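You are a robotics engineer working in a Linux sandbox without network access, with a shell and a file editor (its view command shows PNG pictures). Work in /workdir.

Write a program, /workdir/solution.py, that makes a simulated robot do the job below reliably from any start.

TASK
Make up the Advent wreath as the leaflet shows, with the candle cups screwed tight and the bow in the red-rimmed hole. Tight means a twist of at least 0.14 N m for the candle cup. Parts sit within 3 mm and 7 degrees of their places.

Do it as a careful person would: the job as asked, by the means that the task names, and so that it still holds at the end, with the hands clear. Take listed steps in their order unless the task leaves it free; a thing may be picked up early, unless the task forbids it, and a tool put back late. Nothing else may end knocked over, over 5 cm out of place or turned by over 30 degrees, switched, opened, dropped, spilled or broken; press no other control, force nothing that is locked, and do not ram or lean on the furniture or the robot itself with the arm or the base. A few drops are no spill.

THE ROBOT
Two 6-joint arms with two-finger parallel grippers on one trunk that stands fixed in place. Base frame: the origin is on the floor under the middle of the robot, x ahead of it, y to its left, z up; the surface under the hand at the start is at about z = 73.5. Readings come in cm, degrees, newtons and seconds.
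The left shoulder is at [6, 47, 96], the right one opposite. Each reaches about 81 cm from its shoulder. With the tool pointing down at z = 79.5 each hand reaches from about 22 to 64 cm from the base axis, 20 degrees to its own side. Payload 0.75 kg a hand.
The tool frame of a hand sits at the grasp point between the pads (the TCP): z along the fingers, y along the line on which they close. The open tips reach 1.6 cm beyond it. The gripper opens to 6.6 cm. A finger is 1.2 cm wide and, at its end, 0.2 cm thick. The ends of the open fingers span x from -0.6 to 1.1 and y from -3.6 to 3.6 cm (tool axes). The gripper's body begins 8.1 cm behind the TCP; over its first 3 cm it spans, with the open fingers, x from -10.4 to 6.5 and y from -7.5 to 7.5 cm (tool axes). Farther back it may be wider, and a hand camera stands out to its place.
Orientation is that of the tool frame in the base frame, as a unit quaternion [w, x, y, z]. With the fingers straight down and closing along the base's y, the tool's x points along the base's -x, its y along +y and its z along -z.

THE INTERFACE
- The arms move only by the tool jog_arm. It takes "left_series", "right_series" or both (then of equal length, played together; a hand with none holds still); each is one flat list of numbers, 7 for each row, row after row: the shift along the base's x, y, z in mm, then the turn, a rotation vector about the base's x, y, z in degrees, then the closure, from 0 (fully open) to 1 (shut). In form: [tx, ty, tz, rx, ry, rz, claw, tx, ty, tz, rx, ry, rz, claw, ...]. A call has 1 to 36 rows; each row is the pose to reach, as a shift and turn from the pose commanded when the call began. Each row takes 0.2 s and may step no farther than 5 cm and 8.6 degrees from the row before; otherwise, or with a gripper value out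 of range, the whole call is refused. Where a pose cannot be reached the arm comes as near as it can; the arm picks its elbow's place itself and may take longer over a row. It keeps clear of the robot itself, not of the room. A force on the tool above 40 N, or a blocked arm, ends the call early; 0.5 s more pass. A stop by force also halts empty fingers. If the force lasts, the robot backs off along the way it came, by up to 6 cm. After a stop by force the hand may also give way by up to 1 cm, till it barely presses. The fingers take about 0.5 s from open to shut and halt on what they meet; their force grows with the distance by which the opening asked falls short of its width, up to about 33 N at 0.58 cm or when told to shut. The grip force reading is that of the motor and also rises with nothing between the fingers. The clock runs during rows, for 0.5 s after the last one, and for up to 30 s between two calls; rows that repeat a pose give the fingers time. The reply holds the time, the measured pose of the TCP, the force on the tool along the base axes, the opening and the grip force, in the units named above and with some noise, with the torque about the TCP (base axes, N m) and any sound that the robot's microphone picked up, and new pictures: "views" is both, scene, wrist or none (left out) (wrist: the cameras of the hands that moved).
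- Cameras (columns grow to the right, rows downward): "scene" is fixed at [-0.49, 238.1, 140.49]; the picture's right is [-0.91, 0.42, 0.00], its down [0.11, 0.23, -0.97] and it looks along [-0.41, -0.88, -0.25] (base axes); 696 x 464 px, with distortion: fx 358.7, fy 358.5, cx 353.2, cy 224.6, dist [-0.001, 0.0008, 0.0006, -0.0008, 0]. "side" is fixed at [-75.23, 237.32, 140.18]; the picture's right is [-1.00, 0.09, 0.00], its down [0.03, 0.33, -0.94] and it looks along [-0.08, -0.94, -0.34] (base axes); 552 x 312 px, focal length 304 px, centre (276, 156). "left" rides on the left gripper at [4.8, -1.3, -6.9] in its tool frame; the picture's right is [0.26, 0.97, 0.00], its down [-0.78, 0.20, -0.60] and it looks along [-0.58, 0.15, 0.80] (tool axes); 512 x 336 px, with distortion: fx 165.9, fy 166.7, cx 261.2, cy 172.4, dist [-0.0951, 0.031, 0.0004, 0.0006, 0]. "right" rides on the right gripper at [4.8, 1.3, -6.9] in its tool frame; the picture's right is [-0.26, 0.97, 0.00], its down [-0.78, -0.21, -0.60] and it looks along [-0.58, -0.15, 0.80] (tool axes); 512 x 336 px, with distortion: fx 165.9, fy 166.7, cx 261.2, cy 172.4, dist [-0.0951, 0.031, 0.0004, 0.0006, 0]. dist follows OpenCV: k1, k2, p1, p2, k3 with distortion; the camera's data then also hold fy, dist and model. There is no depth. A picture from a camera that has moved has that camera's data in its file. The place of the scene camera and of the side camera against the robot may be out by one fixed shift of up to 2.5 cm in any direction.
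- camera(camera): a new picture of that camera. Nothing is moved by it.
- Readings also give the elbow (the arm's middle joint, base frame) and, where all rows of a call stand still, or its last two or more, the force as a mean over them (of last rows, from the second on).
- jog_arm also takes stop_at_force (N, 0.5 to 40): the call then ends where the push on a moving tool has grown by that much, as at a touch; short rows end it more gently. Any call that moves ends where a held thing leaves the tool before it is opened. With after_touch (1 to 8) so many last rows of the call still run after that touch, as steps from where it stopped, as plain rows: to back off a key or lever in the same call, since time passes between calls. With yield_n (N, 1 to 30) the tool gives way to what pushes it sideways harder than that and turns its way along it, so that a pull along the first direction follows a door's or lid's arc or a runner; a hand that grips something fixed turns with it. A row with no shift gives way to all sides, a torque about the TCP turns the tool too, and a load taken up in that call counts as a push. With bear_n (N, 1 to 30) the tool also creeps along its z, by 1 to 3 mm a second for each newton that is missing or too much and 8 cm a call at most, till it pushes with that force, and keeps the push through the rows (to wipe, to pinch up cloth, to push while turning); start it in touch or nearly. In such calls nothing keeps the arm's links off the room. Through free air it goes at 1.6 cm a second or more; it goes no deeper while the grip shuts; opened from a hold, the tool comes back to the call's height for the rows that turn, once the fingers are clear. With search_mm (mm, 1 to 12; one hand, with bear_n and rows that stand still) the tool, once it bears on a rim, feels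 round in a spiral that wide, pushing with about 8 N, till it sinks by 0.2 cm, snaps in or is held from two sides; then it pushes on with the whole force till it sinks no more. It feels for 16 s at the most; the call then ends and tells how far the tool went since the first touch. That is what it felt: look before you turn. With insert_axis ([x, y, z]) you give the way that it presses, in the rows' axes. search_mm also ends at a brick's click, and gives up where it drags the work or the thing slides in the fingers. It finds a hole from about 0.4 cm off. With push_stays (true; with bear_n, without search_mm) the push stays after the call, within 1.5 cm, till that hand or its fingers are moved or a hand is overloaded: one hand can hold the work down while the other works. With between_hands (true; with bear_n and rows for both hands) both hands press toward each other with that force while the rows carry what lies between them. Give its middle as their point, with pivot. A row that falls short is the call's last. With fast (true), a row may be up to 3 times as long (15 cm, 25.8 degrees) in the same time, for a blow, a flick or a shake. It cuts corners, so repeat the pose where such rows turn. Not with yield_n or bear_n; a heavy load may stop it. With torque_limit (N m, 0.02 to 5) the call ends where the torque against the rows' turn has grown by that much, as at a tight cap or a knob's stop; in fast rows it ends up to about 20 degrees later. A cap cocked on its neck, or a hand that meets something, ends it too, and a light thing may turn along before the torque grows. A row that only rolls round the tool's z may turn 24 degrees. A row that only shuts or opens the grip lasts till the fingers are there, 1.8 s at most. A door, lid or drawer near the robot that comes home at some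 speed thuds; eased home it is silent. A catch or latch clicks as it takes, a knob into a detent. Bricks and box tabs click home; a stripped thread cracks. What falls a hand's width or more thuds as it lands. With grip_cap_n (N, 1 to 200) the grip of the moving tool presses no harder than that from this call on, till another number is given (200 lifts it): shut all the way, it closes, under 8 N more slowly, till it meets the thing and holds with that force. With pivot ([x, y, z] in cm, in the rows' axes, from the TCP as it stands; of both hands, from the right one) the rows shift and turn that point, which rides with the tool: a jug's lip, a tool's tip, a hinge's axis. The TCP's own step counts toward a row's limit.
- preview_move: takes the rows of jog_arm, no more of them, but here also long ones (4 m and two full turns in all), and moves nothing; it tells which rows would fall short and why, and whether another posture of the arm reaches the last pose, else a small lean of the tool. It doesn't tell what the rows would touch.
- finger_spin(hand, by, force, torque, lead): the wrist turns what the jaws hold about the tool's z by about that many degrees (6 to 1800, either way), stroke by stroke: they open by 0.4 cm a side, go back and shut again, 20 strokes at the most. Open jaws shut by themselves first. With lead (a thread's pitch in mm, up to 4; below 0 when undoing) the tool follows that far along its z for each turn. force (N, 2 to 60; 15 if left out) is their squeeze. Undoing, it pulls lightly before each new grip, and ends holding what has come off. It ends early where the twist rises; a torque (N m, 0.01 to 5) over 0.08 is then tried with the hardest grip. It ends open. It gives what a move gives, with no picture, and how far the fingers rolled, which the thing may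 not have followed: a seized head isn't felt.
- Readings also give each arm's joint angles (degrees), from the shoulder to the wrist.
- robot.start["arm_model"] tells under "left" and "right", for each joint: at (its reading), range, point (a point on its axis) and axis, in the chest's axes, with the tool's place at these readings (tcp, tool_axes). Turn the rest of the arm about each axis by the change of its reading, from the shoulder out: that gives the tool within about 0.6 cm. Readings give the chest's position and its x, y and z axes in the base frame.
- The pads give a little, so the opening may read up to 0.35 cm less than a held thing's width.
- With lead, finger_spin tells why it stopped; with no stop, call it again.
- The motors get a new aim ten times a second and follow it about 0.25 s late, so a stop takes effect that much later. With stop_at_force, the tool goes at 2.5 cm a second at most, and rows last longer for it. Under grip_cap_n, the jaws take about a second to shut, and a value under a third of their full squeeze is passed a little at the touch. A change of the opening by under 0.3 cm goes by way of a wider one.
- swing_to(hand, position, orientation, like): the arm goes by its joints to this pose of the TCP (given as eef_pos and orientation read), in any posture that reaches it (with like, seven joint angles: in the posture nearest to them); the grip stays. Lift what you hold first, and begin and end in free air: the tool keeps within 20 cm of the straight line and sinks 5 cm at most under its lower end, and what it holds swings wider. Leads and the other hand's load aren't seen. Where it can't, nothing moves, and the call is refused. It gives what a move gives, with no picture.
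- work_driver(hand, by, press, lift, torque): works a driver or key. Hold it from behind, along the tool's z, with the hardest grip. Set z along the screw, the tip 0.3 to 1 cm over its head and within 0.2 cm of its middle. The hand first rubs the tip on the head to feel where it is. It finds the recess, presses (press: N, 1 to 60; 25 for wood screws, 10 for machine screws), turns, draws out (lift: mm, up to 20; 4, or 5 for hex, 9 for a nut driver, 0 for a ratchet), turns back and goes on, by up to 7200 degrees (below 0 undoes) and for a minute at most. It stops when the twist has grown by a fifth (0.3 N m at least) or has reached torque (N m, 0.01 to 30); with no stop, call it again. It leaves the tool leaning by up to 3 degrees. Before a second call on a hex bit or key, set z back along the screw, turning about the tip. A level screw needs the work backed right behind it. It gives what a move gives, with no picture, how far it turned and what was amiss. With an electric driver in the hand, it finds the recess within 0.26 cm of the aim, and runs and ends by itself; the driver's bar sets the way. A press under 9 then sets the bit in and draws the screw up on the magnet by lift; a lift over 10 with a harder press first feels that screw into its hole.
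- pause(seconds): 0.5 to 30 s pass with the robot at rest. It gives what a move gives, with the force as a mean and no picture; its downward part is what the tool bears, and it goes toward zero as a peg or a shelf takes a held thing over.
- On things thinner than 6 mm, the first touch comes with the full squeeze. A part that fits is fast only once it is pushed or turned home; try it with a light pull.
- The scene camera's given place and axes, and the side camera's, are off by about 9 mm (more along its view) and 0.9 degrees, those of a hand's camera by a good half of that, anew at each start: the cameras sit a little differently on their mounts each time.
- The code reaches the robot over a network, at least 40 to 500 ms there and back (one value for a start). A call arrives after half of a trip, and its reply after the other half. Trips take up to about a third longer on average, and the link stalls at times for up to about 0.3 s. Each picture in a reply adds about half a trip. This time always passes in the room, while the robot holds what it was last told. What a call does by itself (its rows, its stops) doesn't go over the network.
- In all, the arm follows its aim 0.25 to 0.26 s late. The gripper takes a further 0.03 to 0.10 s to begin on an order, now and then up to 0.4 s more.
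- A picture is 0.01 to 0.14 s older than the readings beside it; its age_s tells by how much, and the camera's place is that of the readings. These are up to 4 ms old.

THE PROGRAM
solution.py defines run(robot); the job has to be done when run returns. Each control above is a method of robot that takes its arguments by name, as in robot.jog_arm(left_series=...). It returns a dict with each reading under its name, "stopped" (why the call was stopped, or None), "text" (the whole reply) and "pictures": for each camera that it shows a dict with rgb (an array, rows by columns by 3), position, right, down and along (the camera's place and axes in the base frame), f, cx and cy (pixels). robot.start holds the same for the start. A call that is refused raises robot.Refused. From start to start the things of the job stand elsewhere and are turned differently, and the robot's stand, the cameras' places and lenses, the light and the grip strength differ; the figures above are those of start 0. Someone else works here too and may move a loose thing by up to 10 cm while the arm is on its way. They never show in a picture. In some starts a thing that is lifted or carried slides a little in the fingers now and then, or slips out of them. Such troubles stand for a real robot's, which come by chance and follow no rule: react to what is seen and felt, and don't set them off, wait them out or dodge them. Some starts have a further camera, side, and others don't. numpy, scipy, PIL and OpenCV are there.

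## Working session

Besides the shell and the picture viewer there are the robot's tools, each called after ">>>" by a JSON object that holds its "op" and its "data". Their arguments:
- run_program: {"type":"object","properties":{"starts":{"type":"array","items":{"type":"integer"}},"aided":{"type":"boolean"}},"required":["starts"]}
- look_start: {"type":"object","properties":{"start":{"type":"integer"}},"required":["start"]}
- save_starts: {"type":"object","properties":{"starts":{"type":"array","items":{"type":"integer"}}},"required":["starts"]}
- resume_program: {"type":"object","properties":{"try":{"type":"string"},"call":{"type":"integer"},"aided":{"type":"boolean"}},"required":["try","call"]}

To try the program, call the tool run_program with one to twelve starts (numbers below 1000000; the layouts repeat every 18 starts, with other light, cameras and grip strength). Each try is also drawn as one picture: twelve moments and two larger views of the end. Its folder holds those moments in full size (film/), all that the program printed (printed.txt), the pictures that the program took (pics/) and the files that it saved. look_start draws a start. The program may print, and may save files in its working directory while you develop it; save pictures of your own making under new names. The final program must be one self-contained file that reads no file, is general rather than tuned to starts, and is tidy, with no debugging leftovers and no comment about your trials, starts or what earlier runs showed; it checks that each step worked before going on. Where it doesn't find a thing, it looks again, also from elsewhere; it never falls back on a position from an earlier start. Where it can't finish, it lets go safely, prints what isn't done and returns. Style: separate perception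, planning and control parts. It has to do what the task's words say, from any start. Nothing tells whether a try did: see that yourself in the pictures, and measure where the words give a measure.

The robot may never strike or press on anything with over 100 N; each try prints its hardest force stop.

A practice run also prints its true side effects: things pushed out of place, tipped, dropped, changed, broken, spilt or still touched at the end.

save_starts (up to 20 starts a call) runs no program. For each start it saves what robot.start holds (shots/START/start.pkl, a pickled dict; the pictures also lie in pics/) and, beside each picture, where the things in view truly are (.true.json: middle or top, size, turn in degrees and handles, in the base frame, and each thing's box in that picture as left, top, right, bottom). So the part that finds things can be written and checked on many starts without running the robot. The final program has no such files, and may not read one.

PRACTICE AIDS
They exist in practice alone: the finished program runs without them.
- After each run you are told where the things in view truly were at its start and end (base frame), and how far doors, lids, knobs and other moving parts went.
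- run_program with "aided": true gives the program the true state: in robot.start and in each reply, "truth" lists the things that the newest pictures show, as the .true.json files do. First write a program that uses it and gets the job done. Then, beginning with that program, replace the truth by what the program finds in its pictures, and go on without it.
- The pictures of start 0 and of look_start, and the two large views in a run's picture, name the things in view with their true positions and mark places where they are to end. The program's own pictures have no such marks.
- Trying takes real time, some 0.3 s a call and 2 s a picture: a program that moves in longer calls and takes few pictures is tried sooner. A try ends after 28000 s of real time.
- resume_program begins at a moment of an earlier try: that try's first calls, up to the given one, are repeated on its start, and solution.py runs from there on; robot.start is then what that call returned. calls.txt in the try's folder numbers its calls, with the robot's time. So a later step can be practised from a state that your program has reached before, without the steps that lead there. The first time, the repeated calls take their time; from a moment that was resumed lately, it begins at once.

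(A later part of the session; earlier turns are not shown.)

>>> {"op": "run_program", "data": {"starts": [100,101,102,103,104,105,106,107,108,109,110,111], "aided": true}}

```text
start 100: the program ran to its end; ended at 3036 s after 1192 calls; force stops 0; side effects: none; picture: runs/029_start100/film.png
truly, at the start (base frame, cm): pink candle middle [53.6, 26.2, 81.2], turned -90.0 degrees; purple candle middle [53.6, 37.4, 81.2], turned -90.0 degrees; purple candle middle [53.6, 31.8, 81.2], turned -90.0 degrees; purple candle middle [53.6, 20.6, 81.2], turned -90.0 degrees; pine cone pick middle [63.8, -29.7, 75.9], turned 162.0 degrees; pine cone pick middle [28.6, -25.9, 75.9], turned -137.0 degrees; pine cone pick middle [40.8, -33.4, 76.3], turned 33.0 degrees; red bauble pick middle [41.5, -36.3, 76.6], turned -167.0 degrees; red bauble pick middle [65.4, -54.8, 74.7], turned -72.0 degrees; gold bauble pick middle [38.8, -31.8, 76.4], turned 2.0 degrees; gold bauble pick middle [45.8, -35.9, 77.6], turned 30.0 degrees; bow pick middle [32.9, -20.9, 77.0], turned -22.0 degrees; candle cup middle [41.3, 24.2, 76.0], turned -65.0 degrees; candle cup middle [39.5, 45.6, 75.3], turned 156.0 degrees; candle cup middle [47.0, 48.2, 75.1], turned -8.0 degrees; candle cup middle [32.1, 24.5, 76.0], turned -47.0 degrees
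truly, at the end (base frame, cm): pink candle middle [32.4, -8.4, 85.1], turned -8.0 degrees; purple candle middle [49.4, -8.4, 85.1], turned -44.0 degrees; purple candle middle [49.5, 8.6, 85.1], turned 60.0 degrees; purple candle middle [32.5, 8.6, 85.1], turned 80.0 degrees; pine cone pick middle [45.5, 11.2, 78.4], turned -9.0 degrees; pine cone pick middle [45.4, -11.0, 78.4], turned -55.0 degrees; pine cone pick middle [36.4, -11.0, 78.4], turned 33.0 degrees; pine cone pick middle [36.5, 11.3, 78.4], turned -105.0 degrees; red bauble pick middle [41.0, 12.1, 78.1], turned 124.0 degrees; red bauble pick middle [40.9, -11.9, 78.1], turned -102.0 degrees; gold bauble pick middle [52.7, 2.6, 78.1], turned -53.0 degrees; gold bauble pick middle [52.7, -2.4, 78.1], turned 36.0 degrees; bow pick middle [28.9, 0.1, 77.8], turned 162.0 degrees; candle cup middle [49.4, 8.6, 79.1], turned -36.0 degrees; candle cup middle [32.5, 8.6, 79.1], turned 156.0 degrees; candle cup middle [32.4, -8.4, 79.1], turned 177.0 degrees
Trying the cup again: the fingers missed the cup
Trying the cup again: the fingers missed the cup
Trying the cup again: the fingers missed the cup
Trying the cup again: the fingers missed the cup
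Trying the cone again: no way to put the cone down
Trying the gold again: the gold is no longer there
The wreath is made up.

start 101: the program ran to its end; ended at 3114 s after 1082 calls; force stops 0; side effects: none; picture: runs/029_start101/film.png
truly, at the start (base frame, cm): pink candle middle [53.6, 26.2, 81.2], turned -90.0 degrees; purple candle middle [53.6, 37.4, 81.2], turned -90.0 degrees; purple candle middle [53.6, 31.8, 81.2], turned -90.0 degrees; purple candle middle [53.6, 20.6, 81.2], turned -90.0 degrees; pine cone pick middle [47.5, -49.2, 75.0], turned 102.0 degrees; pine cone pick middle [57.1, -33.6, 76.2], turned 112.0 degrees; pine cone pick middle [39.6, -34.8, 75.9], turned -108.0 degrees; pine cone pick middle [29.1, -27.3, 75.9], turned 171.0 degrees; red bauble pick middle [37.6, -59.2, 74.7], turned -161.0 degrees; red bauble pick middle [49.5, -17.2, 75.6], turned 120.0 degrees; gold bauble pick middle [30.9, -53.3, 74.7], turned 56.0 degrees; gold bauble pick middle [63.6, -27.8, 75.6], turned 30.0 degrees; bow pick middle [50.6, -35.9, 76.3], turned -50.0 degrees; candle cup middle [31.1, 24.7, 76.0], turned 164.0 degrees; candle cup middle [27.7, 32.8, 76.0], turned -92.0 degrees; candle cup middle [41.0, 19.1, 76.0], turned 128.0 degrees
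truly, at the end (base frame, cm): pink candle middle [32.2, -8.3, 85.1], turned -16.0 degrees; purple candle middle [49.1, -8.5, 85.1], turned -45.0 degrees; purple candle middle [49.3, 8.5, 85.1], turned 60.0 degrees; purple candle middle [32.3, 8.6, 85.1], turned -165.0 degrees; pine cone pick middle [45.1, -11.1, 78.4], turned -80.0 degrees; pine cone pick middle [36.4, 11.2, 78.4], turned -121.0 degrees; pine cone pick middle [36.1, -11.0, 78.4], turned 90.0 degrees; pine cone pick middle [45.4, 11.2, 78.4], turned -14.0 degrees; red bauble pick middle [40.6, -11.9, 78.1], turned 42.0 degrees; red bauble pick middle [40.9, 12.1, 78.1], turned -79.0 degrees; gold bauble pick middle [52.5, 2.5, 78.1], turned -59.0 degrees; gold bauble pick middle [52.4, -2.5, 78.1], turned 163.0 degrees; bow pick middle [28.8, 0.2, 77.8], turned -160.0 degrees; candle cup middle [32.2, -8.3, 79.1], turned 13.0 degrees; candle cup middle [32.3, 8.7, 79.1], turned 165.0 degrees; candle cup middle [49.3, 8.5, 79.1], turned 178.0 degrees
Trying the cup again: the cup slipped out
Trying the bow again: the bow slipped out
Trying the bow again: the bow slipped out
Trying the cone again: the cone slipped out
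Trying the gold again: the fingers can't get at the gold
Trying the red again: the red slipped out
The wreath is made up.

start 102: the program ran to its end; ended at 3276 s after 1228 calls; force stops 0; side effects: none; picture: runs/029_start102/film.png
truly, at the start (base frame, cm): pink candle middle [53.6, 31.2, 81.2], turned -90.0 degrees; purple candle middle [53.6, 42.4, 81.2], turned -90.0 degrees; purple candle middle [53.6, 36.8, 81.2], turned -90.0 degrees; purple candle middle [53.6, 25.6, 81.2], turned -90.0 degrees; pine cone pick middle [64.9, -35.1, 75.9], turned -156.0 degrees; pine cone pick middle [57.1, -45.4, 75.3], turned 73.0 degrees; pine cone pick middle [50.0, -25.8, 75.9], turned 3.0 degrees; pine cone pick middle [31.2, -17.3, 75.9], turned 141.0 degrees; red bauble pick middle [56.6, -14.1, 75.6], turned 19.0 degrees; red bauble pick middle [54.7, -37.5, 75.6], turned 31.0 degrees; gold bauble pick middle [34.7, -10.0, 75.6], turned 80.0 degrees; gold bauble pick middle [22.7, -7.6, 75.6], turned 86.0 degrees; bow pick middle [27.6, -28.7, 77.0], turned 145.0 degrees; candle cup middle [31.1, 26.4, 76.0], turned 148.0 degrees; candle cup middle [45.4, 43.2, 76.0], turned -57.0 degrees; candle cup middle [36.9, 37.4, 76.0], turned -166.0 degrees
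truly, at the end (base frame, cm): pink candle middle [32.3, -3.0, 85.1], turned 176.0 degrees; purple candle middle [49.3, -3.5, 85.1], turned 4.0 degrees; purple candle middle [49.8, 13.5, 85.1], turned 85.0 degrees; purple candle middle [32.8, 14.0, 85.1], turned -151.0 degrees; pine cone pick middle [36.2, -5.8, 78.4], turned 41.0 degrees; pine cone pick middle [45.2, -6.0, 78.4], turned 120.0 degrees; pine cone pick middle [36.8, 16.5, 78.4], turned 165.0 degrees; pine cone pick middle [45.8, 16.2, 78.4], turned 60.0 degrees; red bauble pick middle [41.3, 17.3, 78.1], turned -11.0 degrees; red bauble pick middle [40.6, -6.8, 78.1], turned -78.0 degrees; gold bauble pick middle [52.8, 7.4, 78.1], turned -109.0 degrees; gold bauble pick middle [52.7, 2.4, 78.1], turned -110.0 degrees; bow pick middle [29.0, 5.6, 77.8], turned -25.0 degrees; candle cup middle [32.3, -3.0, 79.1], turned -111.0 degrees; candle cup middle [49.2, -3.5, 79.1], turned 172.0 degrees; candle cup middle [32.8, 14.0, 79.1], turned -178.0 degrees
Trying the cup again: the left arm fell short
Trying the cup again: the left arm fell short
Trying the cup again: the left arm fell short
Trying the cup again: the left arm fell short
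Trying the cup again: the left arm fell short
Trying the cup again: the left arm fell short
Trying the cup again: the left arm fell short
Trying the gold again: no way to put the gold down
The wreath is made up.

start 103: the program ran to its end; ended at 3041 s after 1110 calls; force stops 0; side effects: none; picture: runs/029_start103/film.png
truly, at the start (base frame, cm): pink candle middle [53.6, 26.2, 81.2], turned -90.0 degrees; purple candle middle [53.6, 37.4, 81.2], turned -90.0 degrees; purple candle middle [53.6, 31.8, 81.2], turned -90.0 degrees; purple candle middle [53.6, 20.6, 81.2], turned -90.0 degrees; pine cone pick middle [49.8, -39.6, 75.9], turned -57.0 degrees; pine cone pick middle [36.6, -40.3, 75.9], turned -67.0 degrees; pine cone pick middle [40.1, -49.4, 75.0], turned 132.0 degrees; pine cone pick middle [34.2, -20.1, 75.9], turned 24.0 degrees; red bauble pick middle [57.8, -24.2, 75.6], turned 179.0 degrees; red bauble pick middle [39.1, -39.0, 75.6], turned 138.0 degrees; gold bauble pick middle [27.1, -16.1, 75.6], turned 122.0 degrees; gold bauble pick middle [73.6, -40.2, 75.6], turned -31.0 degrees; bow pick middle [62.7, -25.4, 76.2], turned -119.0 degrees; candle cup middle [62.8, 40.1, 76.0], turned -62.0 degrees; candle cup middle [29.0, 29.6, 76.0], turned -166.0 degrees; candle cup middle [46.2, 28.6, 76.0], turned 120.0 degrees
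truly, at the end (base frame, cm): pink candle middle [32.5, -8.5, 85.1], turned 0.0 degrees; purple candle middle [49.4, -8.7, 85.1], turned -45.0 degrees; purple candle middle [49.7, 8.3, 85.1], turned 60.0 degrees; purple candle middle [32.7, 8.5, 85.1], turned -168.0 degrees; pine cone pick middle [36.7, 11.1, 78.4], turned 83.0 degrees; pine cone pick middle [45.7, 11.0, 78.4], turned -56.0 degrees; pine cone pick middle [45.4, -11.3, 78.4], turned -52.0 degrees; pine cone pick middle [36.4, -11.1, 78.4], turned 121.0 degrees; red bauble pick middle [41.2, 11.9, 78.1], turned 41.0 degrees; red bauble pick middle [40.9, -12.1, 78.1], turned 146.0 degrees; gold bauble pick middle [52.8, 2.2, 78.1], turned 117.0 degrees; gold bauble pick middle [52.8, -2.8, 78.1], turned 166.0 degrees; bow pick middle [29.0, 0.1, 77.8], turned -60.0 degrees; candle cup middle [49.4, -8.7, 79.1], turned -157.0 degrees; candle cup middle [32.7, 8.5, 79.1], turned -152.0 degrees; candle cup middle [32.4, -8.5, 79.1], turned -161.0 degrees
Trying the cup again: the cup slipped out
Trying the cup again: the cup slipped out
Trying the bow again: the bow can't be put in as it is held
Trying the bow again: the bow slipped out
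Trying the bow again: the bow slipped out
Trying the cone again: the cone slipped out
Trying the cone again: the cone slipped out
The wreath is made up.

start 104: the program ran to its end; ended at 3204 s after 1076 calls; force stops 0; side effects: none; picture: runs/029_start104/film.png
truly, at the start (base frame, cm): pink candle middle [53.6, 26.2, 81.2], turned -90.0 degrees; purple candle middle [53.6, 37.4, 81.2], turned -90.0 degrees; purple candle middle [53.6, 31.8, 81.2], turned -90.0 degrees; purple candle middle [53.6, 20.6, 81.2], turned -90.0 degrees; pine cone pick middle [57.0, -54.0, 75.3], turned -96.0 degrees; pine cone pick middle [39.7, -16.2, 76.2], turned -22.0 degrees; pine cone pick middle [61.2, -26.4, 75.9], turned -83.0 degrees; red bauble pick middle [50.3, -16.3, 75.6], turned -25.0 degrees; red bauble pick middle [51.7, -37.4, 77.3], turned -1.0 degrees; gold bauble pick middle [56.5, -25.3, 75.6], turned 18.0 degrees; gold bauble pick middle [50.2, -50.2, 74.7], turned -69.0 degrees; bow pick middle [27.6, -25.0, 77.0], turned 179.0 degrees; candle cup middle [30.5, 38.1, 76.0], turned 66.0 degrees; candle cup middle [30.2, 18.5, 76.0], turned -88.0 degrees; candle cup middle [26.8, 25.2, 76.0], turned 52.0 degrees; candle cup middle [47.8, 41.6, 76.0], turned -177.0 degrees
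truly, at the end (base frame, cm): pink candle middle [32.3, -8.2, 85.1], turned -29.0 degrees; purple candle middle [49.3, -8.5, 85.1], turned -44.0 degrees; purple candle middle [49.7, 8.5, 85.1], turned 61.0 degrees; purple candle middle [32.6, 8.8, 85.1], turned -166.0 degrees; pine cone pick middle [45.2, -11.0, 78.4], turned -32.0 degrees; pine cone pick middle [36.7, 11.4, 78.4], turned -71.0 degrees; pine cone pick middle [36.2, -10.8, 78.4], turned 90.0 degrees; pine cone pick middle [45.7, 11.2, 78.4], turned -105.0 degrees; red bauble pick middle [41.2, 12.2, 78.1], turned -81.0 degrees; red bauble pick middle [40.7, -11.8, 78.1], turned -33.0 degrees; gold bauble pick middle [52.7, 2.4, 78.1], turned 159.0 degrees; gold bauble pick middle [52.7, -2.6, 78.1], turned 162.0 degrees; bow pick middle [29.0, 0.4, 77.8], turned 149.0 degrees; candle cup middle [32.7, 8.8, 79.1], turned -3.0 degrees; candle cup middle [49.6, 8.5, 79.1], turned 49.0 degrees; candle cup middle [49.3, -8.5, 79.1], turned 174.0 degrees
Trying the bow again: the bow can't be put in as it is held
Trying the cone again: the cone has moved
The wreath is made up.

start 105: the program ran to its end; ended at 3526 s after 1196 calls; force stops 0; side effects: none; picture: runs/029_start105/film.png
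truly, at the start (base frame, cm): pink candle middle [53.6, 26.2, 81.2], turned -90.0 degrees; purple candle middle [53.6, 37.4, 81.2], turned -90.0 degrees; purple candle middle [53.6, 31.8, 81.2], turned -90.0 degrees; purple candle middle [53.6, 20.6, 81.2], turned -90.0 degrees; pine cone pick middle [53.6, -19.9, 78.0], turned -90.0 degrees; pine cone pick middle [38.6, -31.9, 75.9], turned 128.0 degrees; pine cone pick middle [46.8, -54.5, 75.3], turned 98.0 degrees; pine cone pick middle [57.2, -46.3, 75.0], turned -156.0 degrees; red bauble pick middle [48.3, -40.6, 75.6], turned -122.0 degrees; red bauble pick middle [73.7, -34.1, 75.6], turned 0.0 degrees; gold bauble pick middle [27.4, -11.7, 75.6], turned -156.0 degrees; gold bauble pick middle [40.5, -55.8, 74.7], turned -96.0 degrees; bow pick middle [33.9, -36.2, 77.0], turned -176.0 degrees; candle cup middle [29.8, 33.4, 76.0], turned -167.0 degrees; candle cup middle [35.2, 43.0, 76.0], turned 147.0 degrees; candle cup middle [31.1, 22.8, 76.0], turned 105.0 degrees
truly, at the end (base frame, cm): pink candle middle [31.9, -7.8, 85.1], turned -14.0 degrees; purple candle middle [48.9, -8.4, 85.1], turned -43.0 degrees; purple candle middle [49.5, 8.6, 85.1], turned 61.0 degrees; purple candle middle [53.6, 20.6, 81.2], turned -90.0 degrees; pine cone pick middle [44.8, -10.9, 78.4], turned 135.0 degrees; pine cone pick middle [45.6, 11.4, 78.4], turned 53.0 degrees; pine cone pick middle [36.5, 11.7, 78.4], turned 77.0 degrees; pine cone pick middle [35.8, -10.5, 78.4], turned -74.0 degrees; red bauble pick middle [41.1, 12.4, 78.1], turned 72.0 degrees; red bauble pick middle [40.2, -11.5, 78.1], turned 144.0 degrees; gold bauble pick middle [52.3, -2.5, 78.1], turned -113.0 degrees; gold bauble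 pick middle [52.5, 2.5, 78.1], turned -121.0 degrees; bow pick middle [28.6, 0.8, 77.8], turned -29.0 degrees; candle cup middle [48.8, -8.4, 79.1], turned -136.0 degrees; candle cup middle [49.4, 8.6, 79.1], turned -171.0 degrees; candle cup middle [56.8, 11.7, 76.1], turned -141.0 degrees
Trying the cup again: the cup slipped out
Trying the cup again: the cup slipped out
Trying the cup again: the part is out of reach
Trying the cup again: the part is out of reach
Trying the cup again: the part is out of reach
Trying the cup again: the part is out of reach
Trying the cup again: the part is out of reach
Trying the cup again: the part is out of reach
Trying the cup again: the part is out of reach
Trying the cup again: the part is out of reach
Trying the cup again: the part is out of reach
Trying the cup again: the part is out of reach
Trying the cup again: the part is out of reach
Trying the cup again: the part is out of reach
Trying the cup again: the part is out of reach
Trying the cup again: the part is out of reach
Trying the cup again: the part is out of reach
Trying the cup again: the part is out of reach
Trying the bow again: the bow slipped out
Trying the bow again: the right arm fell short
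Trying the bow again: the bow slipped out
Trying the cone again: the cone slipped out
Trying the cone again: the cone can't be put in as it is held
Trying the red again: the red slipped out
Trying the cup again: the part is out of reach
Trying the cup again: the part is out of reach
enough

start 106: the program ran to its end; ended at 3475 s after 1265 calls; force stops 0; side effects: none; picture: runs/029_start106/film.png
truly, at the start (base frame, cm): pink candle middle [53.6, 16.2, 81.2], turned -90.0 degrees; purple candle middle [53.6, 27.4, 81.2], turned -90.0 degrees; purple candle middle [53.6, 21.8, 81.2], turned -90.0 degrees; purple candle middle [53.6, 10.6, 81.2], turned -90.0 degrees; pine cone pick middle [60.1, -49.4, 75.9], turned 146.0 degrees; pine cone pick middle [48.2, -34.5, 75.9], turned -34.0 degrees; pine cone pick middle [31.0, -40.3, 75.9], turned -147.0 degrees; pine cone pick middle [57.9, -35.2, 75.9], turned -12.0 degrees; red bauble pick middle [50.2, -29.0, 75.6], turned 108.0 degrees; red bauble pick middle [74.0, -46.5, 75.6], turned -1.0 degrees; gold bauble pick middle [37.2, -32.5, 75.6], turned -83.0 degrees; gold bauble pick middle [34.2, -47.9, 75.6], turned 123.0 degrees; bow pick middle [31.5, -45.7, 76.3], turned 100.0 degrees; candle cup middle [63.5, 28.1, 76.0], turned -99.0 degrees; candle cup middle [27.8, 23.7, 76.0], turned 153.0 degrees; candle cup middle [35.1, 32.8, 76.0], turned 129.0 degrees
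truly, at the end (base frame, cm): pink candle middle [32.3, -18.3, 85.1], turned -105.0 degrees; purple candle middle [49.3, -18.7, 85.1], turned -43.0 degrees; purple candle middle [49.7, -1.8, 85.1], turned 31.0 degrees; purple candle middle [53.7, 10.7, 81.2], turned -90.0 degrees; pine cone pick middle [45.3, -21.2, 78.4], turned 67.0 degrees; pine cone pick middle [45.8, 1.0, 78.4], turned 102.0 degrees; pine cone pick middle [36.3, -21.1, 78.4], turned 96.0 degrees; pine cone pick middle [36.8, 1.2, 78.4], turned 104.0 degrees; red bauble pick middle [41.3, 2.0, 78.1], turned 91.0 degrees; red bauble pick middle [40.7, -22.0, 78.1], turned -98.0 degrees; gold bauble pick middle [52.8, -7.8, 78.1], turned 76.0 degrees; gold bauble pick middle [52.7, -12.8, 78.1], turned 101.0 degrees; bow pick middle [29.1, -9.8, 77.8], turned 74.0 degrees; candle cup middle [28.0, 5.4, 76.1], turned 122.0 degrees; candle cup middle [49.7, -1.7, 79.1], turned 32.0 degrees; candle cup middle [32.4, -18.3, 79.1], turned 0.0 degrees
Trying the cup again: the cup is no longer there
Trying the cup again: the part is out of reach
Trying the cup again: the part is out of reach
Trying the cup again: the part is out of reach
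Trying the cup again: the part is out of reach
Trying the cup again: the part is out of reach
Trying the cup again: the part is out of reach
Trying the cup again: the part is out of reach
Trying the cup again: the part is out of reach
Trying the cup again: the part is out of reach
Trying the cup again: the part is out of reach
Trying the cup again: the part is out of reach
Trying the cup again: the part is out of reach
Trying the cup again: the part is out of reach
Trying the cup again: the part is out of reach
Trying the cup again: the part is out of reach
Trying the bow again: the right arm fell short
Trying the bow again: the right arm fell short
Trying the bow again: the right arm fell short
Trying the bow again: the bow has moved
Trying the bow again: the bow won't go in
Trying the cup again: the part is out of reach
Trying the cup again: the part is out of reach
Trying the cup again: the part is out of reach
Trying the cup again: the part is out of reach
Trying the cup again: the part is out of reach
enough

start 107: the program ran to its end; ended at 3148 s after 1179 calls; force stops 0; side effects: none; picture: runs/029_start107/film.png
truly, at the start (base frame, cm): pink candle middle [53.6, 26.2, 81.2], turned -90.0 degrees; purple candle middle [53.6, 37.4, 81.2], turned -90.0 degrees; purple candle middle [53.6, 31.8, 81.2], turned -90.0 degrees; purple candle middle [53.6, 20.6, 81.2], turned -90.0 degrees; pine cone pick middle [39.9, -38.8, 75.9], turned -14.0 degrees; pine cone pick middle [52.5, -43.1, 75.6], turned 65.0 degrees; pine cone pick middle [32.5, -39.2, 75.9], turned 81.0 degrees; pine cone pick middle [38.3, -20.8, 75.9], turned -145.0 degrees; red bauble pick middle [56.8, -41.2, 75.6], turned -35.0 degrees; red bauble pick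 middle [38.3, -36.7, 76.8], turned -166.0 degrees; gold bauble pick middle [56.7, -37.6, 76.5], turned 74.0 degrees; gold bauble pick middle [39.6, -24.7, 75.6], turned -107.0 degrees; bow pick middle [46.3, -43.3, 77.0], turned 177.0 degrees; candle cup middle [41.7, 19.4, 76.0], turned -105.0 degrees; candle cup middle [28.3, 25.1, 76.0], turned 38.0 degrees; candle cup middle [33.1, 39.8, 76.0], turned -113.0 degrees
truly, at the end (base frame, cm): pink candle middle [31.9, -8.2, 85.1], turned -2.0 degrees; purple candle middle [48.8, -8.5, 85.1], turned 2.0 degrees; purple candle middle [49.2, 8.5, 85.1], turned 64.0 degrees; purple candle middle [32.1, 8.8, 85.1], turned -166.0 degrees; pine cone pick middle [36.2, 11.4, 78.4], turned -133.0 degrees; pine cone pick middle [45.2, 11.2, 78.4], turned -2.0 degrees; pine cone pick middle [44.8, -11.1, 78.4], turned 73.0 degrees; pine cone pick middle [35.8, -10.9, 78.4], turned 60.0 degrees; red bauble pick middle [40.7, 12.2, 78.1], turned -12.0 degrees; red bauble pick middle [40.2, -11.8, 78.1], turned -10.0 degrees; gold bauble pick middle [52.3, 2.4, 78.1], turned 143.0 degrees; gold bauble pick middle [52.2, -2.6, 78.1], turned 31.0 degrees; bow pick middle [28.5, 0.4, 77.8], turned -78.0 degrees; candle cup middle [48.8, -8.5, 79.1], turned 133.0 degrees; candle cup middle [31.8, -8.2, 79.1], turned 130.0 degrees; candle cup middle [32.2, 8.8, 79.1], turned -128.0 degrees
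Trying the bow again: the bow slipped out
Trying the bow again: the bow slipped out
Trying the bow again: the bow slipped out
Trying the bow again: the bow slipped out
Trying the cone again: the cone slipped out
Trying the cone again: the cone slipped out
Trying the red again: the red has moved
Trying the red again: the red is no longer there
The wreath is made up.

start 108: the program ran to its end; ended at 2862 s after 1110 calls; force stops 0; side effects: none; picture: runs/029_start108/film.png
truly, at the start (base frame, cm): pink candle middle [53.6, 21.2, 81.2], turned -90.0 degrees; purple candle middle [53.6, 32.4, 81.2], turned -90.0 degrees; purple candle middle [53.6, 26.8, 81.2], turned -90.0 degrees; purple candle middle [53.6, 15.6, 81.2], turned -90.0 degrees; pine cone pick middle [29.9, -22.6, 75.9], turned -63.0 degrees; pine cone pick middle [59.0, -34.2, 75.9], turned 48.0 degrees; pine cone pick middle [36.3, -57.5, 75.0], turned 36.0 degrees; pine cone pick middle [37.9, -21.2, 75.9], turned 105.0 degrees; red bauble pick middle [63.8, -41.1, 75.6], turned 0.0 degrees; red bauble pick middle [47.2, -38.3, 75.6], turned -129.0 degrees; gold bauble pick middle [69.9, -34.8, 75.6], turned 13.0 degrees; gold bauble pick middle [37.1, -54.9, 75.3], turned 67.0 degrees; bow pick middle [29.2, -33.8, 77.0], turned 162.0 degrees; candle cup middle [40.5, 35.7, 76.0], turned -146.0 degrees; candle cup middle [37.5, 23.2, 76.0], turned -84.0 degrees; candle cup middle [38.0, 14.2, 76.0], turned 171.0 degrees
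truly, at the end (base frame, cm): pink candle middle [32.3, -13.6, 85.1], turned -165.0 degrees; purple candle middle [49.3, -13.5, 85.1], turned 140.0 degrees; purple candle middle [49.2, 3.5, 85.1], turned 21.0 degrees; purple candle middle [32.3, 3.4, 85.1], turned -147.0 degrees; pine cone pick middle [36.3, -16.2, 78.4], turned 93.0 degrees; pine cone pick middle [45.3, -16.2, 78.4], turned -89.0 degrees; pine cone pick middle [45.3, 6.1, 78.4], turned 101.0 degrees; pine cone pick middle [36.3, 6.1, 78.4], turned -167.0 degrees; red bauble pick middle [40.8, -17.1, 78.1], turned -104.0 degrees; red bauble pick middle [40.7, 7.0, 78.1], turned 79.0 degrees; gold bauble pick middle [52.5, -7.5, 78.1], turned 170.0 degrees; gold bauble pick middle [52.5, -2.5, 78.1], turned -166.0 degrees; bow pick middle [28.8, -5.1, 77.8], turned -97.0 degrees; candle cup middle [49.3, 3.5, 79.1], turned -58.0 degrees; candle cup middle [32.3, -13.5, 79.1], turned 37.0 degrees; candle cup middle [49.3, -13.5, 79.1], turned -65.0 degrees
Trying the cup again: the cup has moved
Trying the cup again: the cup has moved
Trying the cup again: the fingers missed the cup
The wreath is made up.

start 109: the program ran to its end; ended at 4854 s after 1312 calls; force stops 0; side effects: adv cone0 on the floor; picture: runs/029_start109/film.png
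truly, at the start (base frame, cm): pink candle middle [53.6, 31.2, 81.2], turned -90.0 degrees; purple candle middle [53.6, 42.4, 81.2], turned -90.0 degrees; purple candle middle [53.6, 36.8, 81.2], turned -90.0 degrees; purple candle middle [53.6, 25.6, 81.2], turned -90.0 degrees; pine cone pick middle [50.0, -34.3, 75.9], turned 135.0 degrees; pine cone pick middle [54.4, -38.3, 75.6], turned 63.0 degrees; pine cone pick middle [58.4, -40.1, 75.0], turned 35.0 degrees; pine cone pick middle [44.0, -38.1, 75.7], turned 61.0 degrees; red bauble pick middle [36.4, -28.3, 75.6], turned 164.0 degrees; red bauble pick middle [42.2, -16.4, 77.3], turned -5.0 degrees; gold bauble pick middle [47.8, -30.5, 75.6], turned -62.0 degrees; gold bauble pick middle [66.9, -38.0, 75.4], turned -68.0 degrees; bow pick middle [30.9, -14.5, 77.0], turned 78.0 degrees; candle cup middle [50.6, 50.8, 75.3], turned 111.0 degrees; candle cup middle [26.3, 42.5, 76.0], turned 174.0 degrees; candle cup middle [26.9, 34.6, 76.0], turned 126.0 degrees
truly, at the end (base frame, cm): pink candle middle [53.7, 31.2, 81.2], turned -90.0 degrees; purple candle middle [53.7, 42.4, 81.2], turned -90.0 degrees; purple candle middle [53.7, 36.8, 81.2], turned -90.0 degrees; purple candle middle [53.7, 25.6, 81.2], turned -90.0 degrees; pine cone pick middle [45.8, 16.0, 78.4], turned 59.0 degrees; pine cone pick middle [36.6, -6.2, 78.4], turned 106.0 degrees; pine cone pick middle [45.6, -6.3, 78.4], turned 168.0 degrees; red bauble pick middle [36.4, -28.3, 75.6], turned 164.0 degrees; red bauble pick middle [42.3, -16.4, 77.3], turned -5.0 degrees; gold bauble pick middle [34.4, 4.8, 75.6], turned 80.0 degrees; gold bauble pick middle [52.9, 2.3, 78.1], turned -138.0 degrees; bow pick middle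 [29.2, 5.0, 77.8], turned 169.0 degrees; candle cup middle [32.8, 13.4, 79.1], turned -122.0 degrees; candle cup middle [32.6, -3.5, 79.1], turned -99.0 degrees; candle cup middle [49.7, 13.3, 79.1], turned 168.0 degrees; candle cup middle [49.6, -3.7, 79.1], turned 48.0 degrees
Trying the cup again: the cup slipped out
Trying the cone again: the cone slipped out
Trying the cone again: the cone slipped out
Trying the cone again: the cone slipped out
Trying the cone again: the cone slipped out
Trying the cone again: no cone to be found
Trying the cone again: no cone to be found
Trying the cone again: no cone to be found
Trying the cone again: no cone to be found
Trying the cone again: no cone to be found
Trying the cone again: no cone to be found
Trying the cone again: no cone to be found
Trying the cone again: no cone to be found
Trying the cone again: no cone to be found
Trying the cone again: no cone to be found
Trying the cone again: no cone to be found
Trying the cone again: no cone to be found
Trying the cone again: no cone to be found
Trying the cone again: no cone to be found
Trying the cone again: no cone to be found
Trying the cone again: no cone to be found
Trying the gold again: the gold slipped out
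enough

start 110: the program ran to its end; ended at 3374 s after 1308 calls; force stops 0; side effects: none; picture: runs/029_start110/film.png
truly, at the start (base frame, cm): pink candle middle [53.6, 26.2, 81.2], turned -90.0 degrees; purple candle middle [53.6, 37.4, 81.2], turned -90.0 degrees; purple candle middle [53.6, 31.8, 81.2], turned -90.0 degrees; purple candle middle [53.6, 20.6, 81.2], turned -90.0 degrees; pine cone pick middle [56.7, -30.0, 76.2], turned -26.0 degrees; pine cone pick middle [42.4, -50.9, 75.3], turned 43.0 degrees; pine cone pick middle [28.2, -28.9, 75.9], turned -5.0 degrees; pine cone pick middle [38.3, -53.3, 75.0], turned 158.0 degrees; red bauble pick middle [49.3, -24.9, 75.6], turned 129.0 degrees; gold bauble pick middle [47.0, -23.3, 77.0], turned 172.0 degrees; gold bauble pick middle [34.5, -55.7, 74.7], turned -53.0 degrees; bow pick middle [37.1, -23.5, 76.2], turned -103.0 degrees; candle cup middle [32.5, 30.4, 76.0], turned 159.0 degrees; candle cup middle [29.1, 38.6, 76.0], turned -49.0 degrees; candle cup middle [58.3, 36.8, 76.0], turned 103.0 degrees; candle cup middle [56.5, 49.9, 75.1], turned -91.0 degrees
truly, at the end (base frame, cm): pink candle middle [32.1, -8.4, 85.1], turned -23.0 degrees; purple candle middle [49.1, -8.4, 85.1], turned 0.0 degrees; purple candle middle [49.2, 8.5, 85.1], turned -89.0 degrees; purple candle middle [32.2, 8.6, 85.1], turned -168.0 degrees; pine cone pick middle [36.1, 11.2, 78.4], turned -56.0 degrees; pine cone pick middle [45.2, 11.2, 78.4], turned -49.0 degrees; pine cone pick middle [45.1, -11.0, 78.4], turned -90.0 degrees; pine cone pick middle [36.1, -11.0, 78.4], turned -124.0 degrees; red bauble pick middle [40.7, 12.1, 78.1], turned -125.0 degrees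; red bauble pick middle [40.6, -11.9, 78.1], turned -101.0 degrees; gold bauble pick middle [52.4, 2.6, 78.1], turned 166.0 degrees; gold bauble pick middle [52.4, -2.4, 78.1], turned -31.0 degrees; bow pick middle [28.6, 0.1, 77.8], turned 68.0 degrees; candle cup middle [49.1, 8.6, 79.1], turned 23.0 degrees; candle cup middle [32.1, -8.4, 79.1], turned 25.0 degrees; candle cup middle [32.2, 8.6, 79.1], turned -14.0 degrees
Trying the cup again: the fingers missed the cup
Trying the bow again: the bow has moved
Trying the cone again: the fingers can't get at the cone
Trying the cone again: the fingers can't get at the cone
Trying the cone again: the fingers can't get at the cone
Trying the cone again: the fingers can't get at the cone
Trying the cone again: the fingers can't get at the cone
Trying the cone again: the fingers can't get at the cone
Trying the cone again: stopped in row 6 (right hand): the held thing left the tool; the commanded pose is now the measured one
Trying the gold again: the gold is no longer there
The wreath is made up.

start 111: the program ran to its end; ended at 4124 s after 1374 calls; force stops 0; side effects: none; picture: runs/029_start111/film.png
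truly, at the start (base frame, cm): pink candle middle [53.6, 26.2, 81.2], turned -90.0 degrees; purple candle middle [53.6, 37.4, 81.2], turned -90.0 degrees; purple candle middle [53.6, 31.8, 81.2], turned -90.0 degrees; purple candle middle [53.6, 20.6, 81.2], turned -90.0 degrees; pine cone pick middle [56.1, -42.4, 76.2], turned 89.0 degrees; pine cone pick middle [39.0, -19.5, 75.9], turned -108.0 degrees; pine cone pick middle [59.5, -55.8, 75.0], turned 72.0 degrees; pine cone pick middle [46.5, -52.7, 75.0], turned -175.0 degrees; red bauble pick middle [49.6, -29.9, 76.0], turned -111.0 degrees; red bauble pick middle [59.7, -30.4, 75.6], turned 102.0 degrees; gold bauble pick middle [50.1, -24.3, 75.6], turned 93.0 degrees; gold bauble pick middle [40.9, -34.4, 76.4], turned -128.0 degrees; bow pick middle [35.4, -31.7, 76.2], turned -62.0 degrees; candle cup middle [28.2, 22.4, 76.0], turned 119.0 degrees; candle cup middle [40.4, 45.7, 75.3], turned -152.0 degrees; candle cup middle [47.3, 25.1, 76.0], turned -149.0 degrees
truly, at the end (base frame, cm): pink candle middle [30.7, -9.4, 85.1], turned -5.0 degrees; purple candle middle [47.4, -6.9, 85.1], turned 21.0 degrees; purple candle middle [45.0, 9.9, 85.1], turned -37.0 degrees; purple candle middle [28.2, 7.4, 85.1], turned -166.0 degrees; pine cone pick middle [40.7, 11.9, 78.4], turned -119.0 degrees; pine cone pick middle [43.9, -10.1, 78.4], turned 88.0 degrees; pine cone pick middle [31.8, 10.6, 78.4], turned -129.0 degrees; pine cone pick middle [35.0, -11.4, 78.4], turned 111.0 degrees; red bauble pick middle [36.1, 12.1, 78.1], turned -138.0 degrees; red bauble pick middle [39.5, -11.7, 78.1], turned -25.0 degrees; gold bauble pick middle [49.8, -0.5, 78.1], turned -119.0 degrees; gold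 bauble pick middle [49.1, 4.4, 78.1], turned 131.0 degrees; bow pick middle [26.0, -1.5, 77.8], turned 6.0 degrees; candle cup middle [30.7, -9.4, 79.1], turned 130.0 degrees; candle cup middle [47.5, -6.9, 79.1], turned 54.0 degrees; candle cup middle [28.2, 7.4, 79.1], turned -69.0 degrees
Trying the cup again: the cup slipped out
Trying the cup again: the cup slipped out
Trying the cup again: the cup slipped out
Trying the cup again: the cup slipped out
Trying the cone again: the cone slipped out
Trying the cone again: the cone slipped out
Trying the cone again: the cone is no longer there
Trying the purple again: the purple has moved
Trying the purple again: the purple is no longer there
The wreath is made up.
```

```bash
cd /workdir/dev; for r in 100 102 104 106 108 110; do echo == $r; grep -E "MESS|TROUBLE|inspect (cup|bow|pink)|  move | gap |STEP" ../runs/029_start$r/dev.log | awk '/MESS/{on=1} on{print} /STEP (9 cone|1 purple)/{on=0}' | grep -vE "out of reach" | sed -E 's/ +/ /g; s/\[ /[/g; s/Trouble//; s/inspect/I/' | awk '{k=$0; sub(/^\[[0-9]+\] /,"",k); if($2=="I"){printf " | I %s t%s q%s",$3,$(NF-2),$(NF-1)} else if($2=="move"){printf " m%s%s", substr($3,1,1),$4} else if($2=="gap"){printf " g%s",$3} else if($2=="STEP"){} else {printf "\n%s", substr($0,1,80)}}'; echo; done | cut -c1-260
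```

```text
== 100

[350] MESS cup 57 ([39.5, 45.6, 75.3], 156.0, 53) 
[350] MESS move 105.00  ml0.30 g2.51 | I cup t106 q0.69
[371] MESS cup 106 ([28.1, 15.5, 76.1], 59.0, 105) 
[371] MESS move 180.00  ml3.30 g2.98 | I cup t179 q0.88 ml58.10 g3.63
[395] TROUBLE ('the fingers missed the cup')  | I cup t179 q0.90 ml58.30 g3.64
[404] TROUBLE ('the fingers missed the cup')  | I cup t179 q0.85 ml59.70 g3.61
[412] TROUBLE ('the fingers missed the cup')  | I cup t180 q0.84 ml61.30 g3.61
[420] TROUBLE ('the fingers missed the cup')  | I cup t179 q0.85 ml61.70 g2.10 | I cup t55 q0.79 ml2.50 g2.57 | I cup t0 q0.92 ml0.00 g2.59 | I bow t0 q0.86
[579] MESS bow 0 ([32.9, -20.9, 77.0], -23.0, 0) 
[579] MESS move 48.00  mr0.50 g5.15 | I bow t51 q0.59
[604] MESS bow 51 ([41.0, -2.9, 76.2], -40.0, 47) 
[604] MESS move 150.00  ml2.00 g5.32 | I bow t179 q0.63 ml55.70 g5.31 | I bow t49 q0.67 mr2.10 g5.34
[1074] MESS pink 0 ([53.7, 26.2, 81.2], -90.0, 0) 
[1074] MESS move 90.00  ml3.60 g1.92 | I pink t90 q0.63 ml7.80 g1.99 | I pink t0 q0.92 ml0.60 g1.97
== 102

[370] MESS cup 0 ([36.9, 37.4, 76.0], -166.0, 0) 
[370] MESS move 105.00  ml2.30 g2.59 | I cup t103 q0.71
[390] MESS cup 103 ([27.3, 20.0, 76.1], -64.0, 105) 
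[390] MESS move 180.00  ml2.50 g2.04 | I cup t178 q0.85 ml64.60 g2.07 | I cup t106 q0.82 ml18.30
[434] TROUBLE ('the left arm fell short')  | I cup t106 q0.84 ml16.20
[438] TROUBLE ('the left arm fell short')  | I cup t106 q0.76 ml21.80
[443] TROUBLE ('the left arm fell short')  | I cup t104 q0.81 ml24.10
[448] TROUBLE ('the left arm fell short')  | I cup t105 q0.76 ml29.60
[453] TROUBLE ('the left arm fell short')  | I cup t104 q0.77 ml27.70
[458] TROUBLE ('the left arm fell short')  | I cup t104 q0.78 ml28.40
[462] TROUBLE ('the left arm fell short')  | I cup t103 q0.75 ml35.40 g2.57 | I cup t0 q0.94 ml0.00 g2.57 | I bow t0 q0.80
[572] MESS bow 0 ([27.6, -28.7, 77.0], 145.0, 0) 
[572] MESS move 48.00  mr0.40 g5.05 | I bow t49 q0.66
[593] MESS bow 49 ([39.0, 5.1, 76.2], -160.0, 48) 
[593] MESS move 135.00  ml3.80 g5.25
[600] MESS TROUBLE ('no way to put the bow down')  | I bow t53 q0.70
[615] MESS bow 53 ([39.7, 5.3, 76.3], -85.0, 47) 
[615] MESS move 150.00  ml5.90 g5.25
[621] MESS TROUBLE ('no way to put the bow down')  | I bow t45 q0.76
[638] MESS bow 45 ([38.8, 5.5, 76.3], 109.0, 47) 
[638] MESS move 135.00  ml5.00 g5.24
[645] MESS TROUBLE ('no way to put the bow down')  | I bow t53 q0.68 ml1.60 g5.29
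[1124] MESS pink 0 ([53.7, 31.2, 81.2], -90.0, 0) 
[1124] MESS move 90.00  ml3.50 g1.93 | I pink t91 q0.73 ml7.20 g1.95 | I pink t1 q0.93 mr0.80 g1.97
== 104

[336] MESS cup 0 ([30.5, 38.1, 76.0], 66.0, 0) 
[336] MESS move 105.00  ml1.60 g2.57 | I cup t108 q0.68
[356] MESS cup 108 ([27.6, 14.8, 76.1], 5.0, 104) 
[356] MESS move 180.00  ml0.20 g2.05 | I cup t176 q0.85 ml58.00 g2.12 | I cup t58 q0.87 ml2.70 g2.60 | I bow t0 q-0.69
[485] MESS TROUBLE ('the bow is no longer there')  | I bow t178 q0.57
[496] MESS bow 178 ([29.2, -16.0, 77.0], 162.0, 180) 
[496] MESS move None  | I bow t178 q0.59
[503] MESS bow 178 ([29.2, -16.0, 77.0], 162.0, 180) 
[503] MESS move None  | I bow t178 q0.62
[506] MESS bow 178 ([29.2, -16.0, 77.0], 162.0, 180) 
[506] MESS move 150.00  mr5.30 g5.17 | I bow t178 q0.63 mr55.20 g5.26 | I bow t48 q0.61 ml1.80 g4.31
[557] TROUBLE ("the bow can't be put in as it is held")  | I bow t49 q0.62 ml2.10 g5.30
[976] MESS pink 0 ([53.7, 26.2, 81.2], -90.0, 0) 
[976] MESS move 90.00  ml3.50 g1.91 | I pink t90 q0.75 ml7.20 g1.95 | I pink t0 q0.92 ml0.70 g2.01
== 106

[460] MESS cup 0 ([63.6, 28.1, 76.0], -99.0, 0) 
[460] MESS move 105.00  ml1.20 g2.54 | I cup t105 q0.88
[480] MESS cup 105 ([27.2, 4.6, 76.1], -66.0, 104) 
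[480] MESS move 180.00  ml4.50 g2.06 | I cup t179 q0.81 ml64.60 g2.06 | I cup t108 q0.70 | I cup t105 q0.75 | I cup t109 q0.76 | I cup t108 q0.78 | I cup t110 q0.75 | I cup t111 q0.82 | I cup t109 q0.69 | I cup t108 q0.75 | I cup t105 q0.63 | I cup t105 q0.65 
[575] MESS bow 45 ([31.6, -45.6, 76.3], 100.0, 47) 
[575] MESS move 150.00  mr4.20 g5.21
[581] MESS TROUBLE ('no way to put the bow down')  | I bow t180 q0.69
[601] MESS TROUBLE ('the bow has moved')  | I bow t178 q0.61
[604] MESS bow 178 ([36.6, -11.0, 77.0], 44.0, 180) 
[604] MESS move None  | I bow t179 q0.63 mr59.20
[609] TROUBLE ('the right arm fell short') 
[611] TROUBLE ('the right arm fell short') 
[614] TROUBLE ('the right arm fell short')  | I bow t177 q0.62 mr63.90 g5.22 | I bow t171 q0.66
[640] TROUBLE ('the bow has moved')  | I bow t171 q0.63 mr57.40 g5.29 | I bow t49 q0.63 mr0.80 g5.20
[767] TROUBLE ("the bow won't go in")  | I bow t51 q0.65 mr2.00 g5.32
[1176] MESS pink 0 ([53.7, 16.3, 81.2], -90.0, 0) 
[1176] MESS move 90.00  ml3.20 g1.94 | I pink t90 q0.68 ml6.90 g1.97 | I pink t0 q0.92 mr0.70 g1.94 | I cup t107 q0.79 | I cup t109 q0.86 | I cup t105 q0.73 | I cup t109 q0.71 | I cup t107 q0.83
== 108

[368] MESS cup 0 ([49.3, 3.5, 79.1], -58.0, 0) 
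[368] MESS move 105.00  ml1.60 g2.55 | I cup t108 q0.75
[387] MESS cup 108 ([49.3, 3.5, 79.1], -58.0, 0) 
[387] MESS move 180.00  ml0.40 g3.59
[392] MESS TROUBLE ('the fingers missed the cup')  | I cup t105 q0.71
[396] MESS cup 105 ([49.3, 3.5, 79.1], -58.0, 0) 
[396] MESS move 180.00  ml4.90 g2.06 | I cup t178 q0.62 ml58.00 g2.00 | I cup t54 q0.63 mr3.00 g2.56 | I cup t0 q0.93 mr0.10 g2.58 | I bow t0 q0.87
[548] MESS bow 0 ([29.2, -33.8, 77.0], 162.0, 0) 
[548] MESS move 48.00  mr0.50 g5.09 | I bow t49 q0.66
[568] MESS bow 49 ([44.5, -4.6, 76.2], -84.0, 47) 
[568] MESS move 135.00  ml5.90 g5.27
[575] MESS TROUBLE ('no way to put the bow down')  | I bow t50 q0.61
[592] MESS bow 50 ([39.8, -4.7, 76.3], -44.0, 47) 
[592] MESS move 135.00  ml1.90 g5.23
[599] MESS TROUBLE ('no way to put the bow down')  | I bow t48 q0.63
[614] MESS bow 48 ([40.8, -4.2, 76.3], -125.0, 47) 
[614] MESS move 135.00  ml3.40 g5.22
[621] MESS TROUBLE ('no way to put the bow down')  | I bow t51 q0.63 mr1.50 g5.27
[1006] MESS pink 0 ([53.6, 21.2, 81.2], -90.0, 0) 
[1006] MESS move 90.00  ml3.60 g1.91 | I pink t91 q0.68 ml8.30 g1.94 | I pink t0 q0.92 mr0.70 g1.94
== 110

[352] MESS cup 0 ([58.3, 36.8, 76.0], 103.0, 0) 
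[352] MESS move None  | I cup t0 q0.84
[356] MESS cup 0 ([58.3, 36.8, 76.0], 103.0, 0) 
[356] MESS move None  | I cup t0 q0.88
[361] MESS cup 0 ([58.3, 36.8, 76.0], 103.0, 0) 
[361] MESS move None  | I cup t0 q0.86
[366] MESS cup 0 ([58.3, 36.8, 76.0], 103.0, 0) 
[366] MESS move None  | I cup t0 q0.78
[371] MESS cup 0 ([58.3, 36.8, 76.0], 103.0, 0) 
[371] MESS move None  | I cup t0 q0.95
[376] MESS cup 0 ([58.3, 36.8, 76.0], 103.0, 0) 
[376] MESS move None  | I cup t0 q0.90 ml4.30 g2.56 | I cup t0 q0.71 ml0.00 g2.48 | I bow t46 q0.71
[538] MESS bow 46 ([37.2, -23.5, 76.2], -103.0, 48) 
[538] MESS move 150.00  mr4.90 g5.24 | I bow t177 q0.61 ml60.80 g5.26 | I bow t179 q0.62
[579] TROUBLE ('the bow has moved')  | I bow t176 q0.51 ml56.10 g5.22 | I bow t48 q0.59 mr2.10 g5.29
[1195] MESS pink 0 ([53.7, 26.2, 81.2], -90.0, 0) 
[1195] MESS move 90.00  ml3.50 g1.89 | I pink t91 q0.51 ml8.60 g1.96 | I pink t1 q0.81 ml0.70 g2.01
```

```bash
cd /workdir; ls; ls dev src 2>/dev/null | head -100; wc -l src/*.py dev/src/*.py 2>/dev/null
```

```text
dev
pics
runs
shots
solution.py
src
start0
view
dev:
b1.py
b2.py
b3.py
b4.py
b5.py
b6.py
b7.py
b8.py
build.py
c1.py
c2.py
c3.py
c4.py
c5.py
ca1.py
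ca2.py
cache.py
cal1.py
cal2.py
cal3.py
cal4.py
cal5.py
calls.py
cn.py
cr.py
cs.py
cu.py
dry.py
e1.py
e2.py
e3.py
e4.py
e5.py
e6.py
e7.py
e8.py
e9.py
ed.py
ed1.py
fake.py
fr.py
hc.py
hc2.py
hc3.py
hf.py
hf2.py
ib.py
ib2.py
ins.py
kin.py
kp.py
lf.py
lg.sh
lib0.py
lo.py
lst.py
m1.py
mont.py
pi.py
pj.py
pk.py
pl.py
pl2.py
pl3.py
plan0.py
rec.py
rep.py
rg.py
sb.py
sb2.py
sb3.py
sc.py
sh1.py
sh2.py
sheet.py
sol.py
src_025
src_026
src_027
src_028
src_029
t1.py
t2.py
t2e.py
t3e.py
t4e.py
t5.py
t_tidy.py
tr.py
tw.py
unused.py
v1.py
v10.py
v11.py
v12.py
v13.py
v2.py
v3.py
v4.py
   245 src/10_geometry.py
   174 src/20_shapes.py
   234 src/30_calibration.py
   410 src/40_perception.py
   129 src/45_world.py
   377 src/50_planning.py
   412 src/60_control.py
   618 src/70_task.py
  2599 total
```

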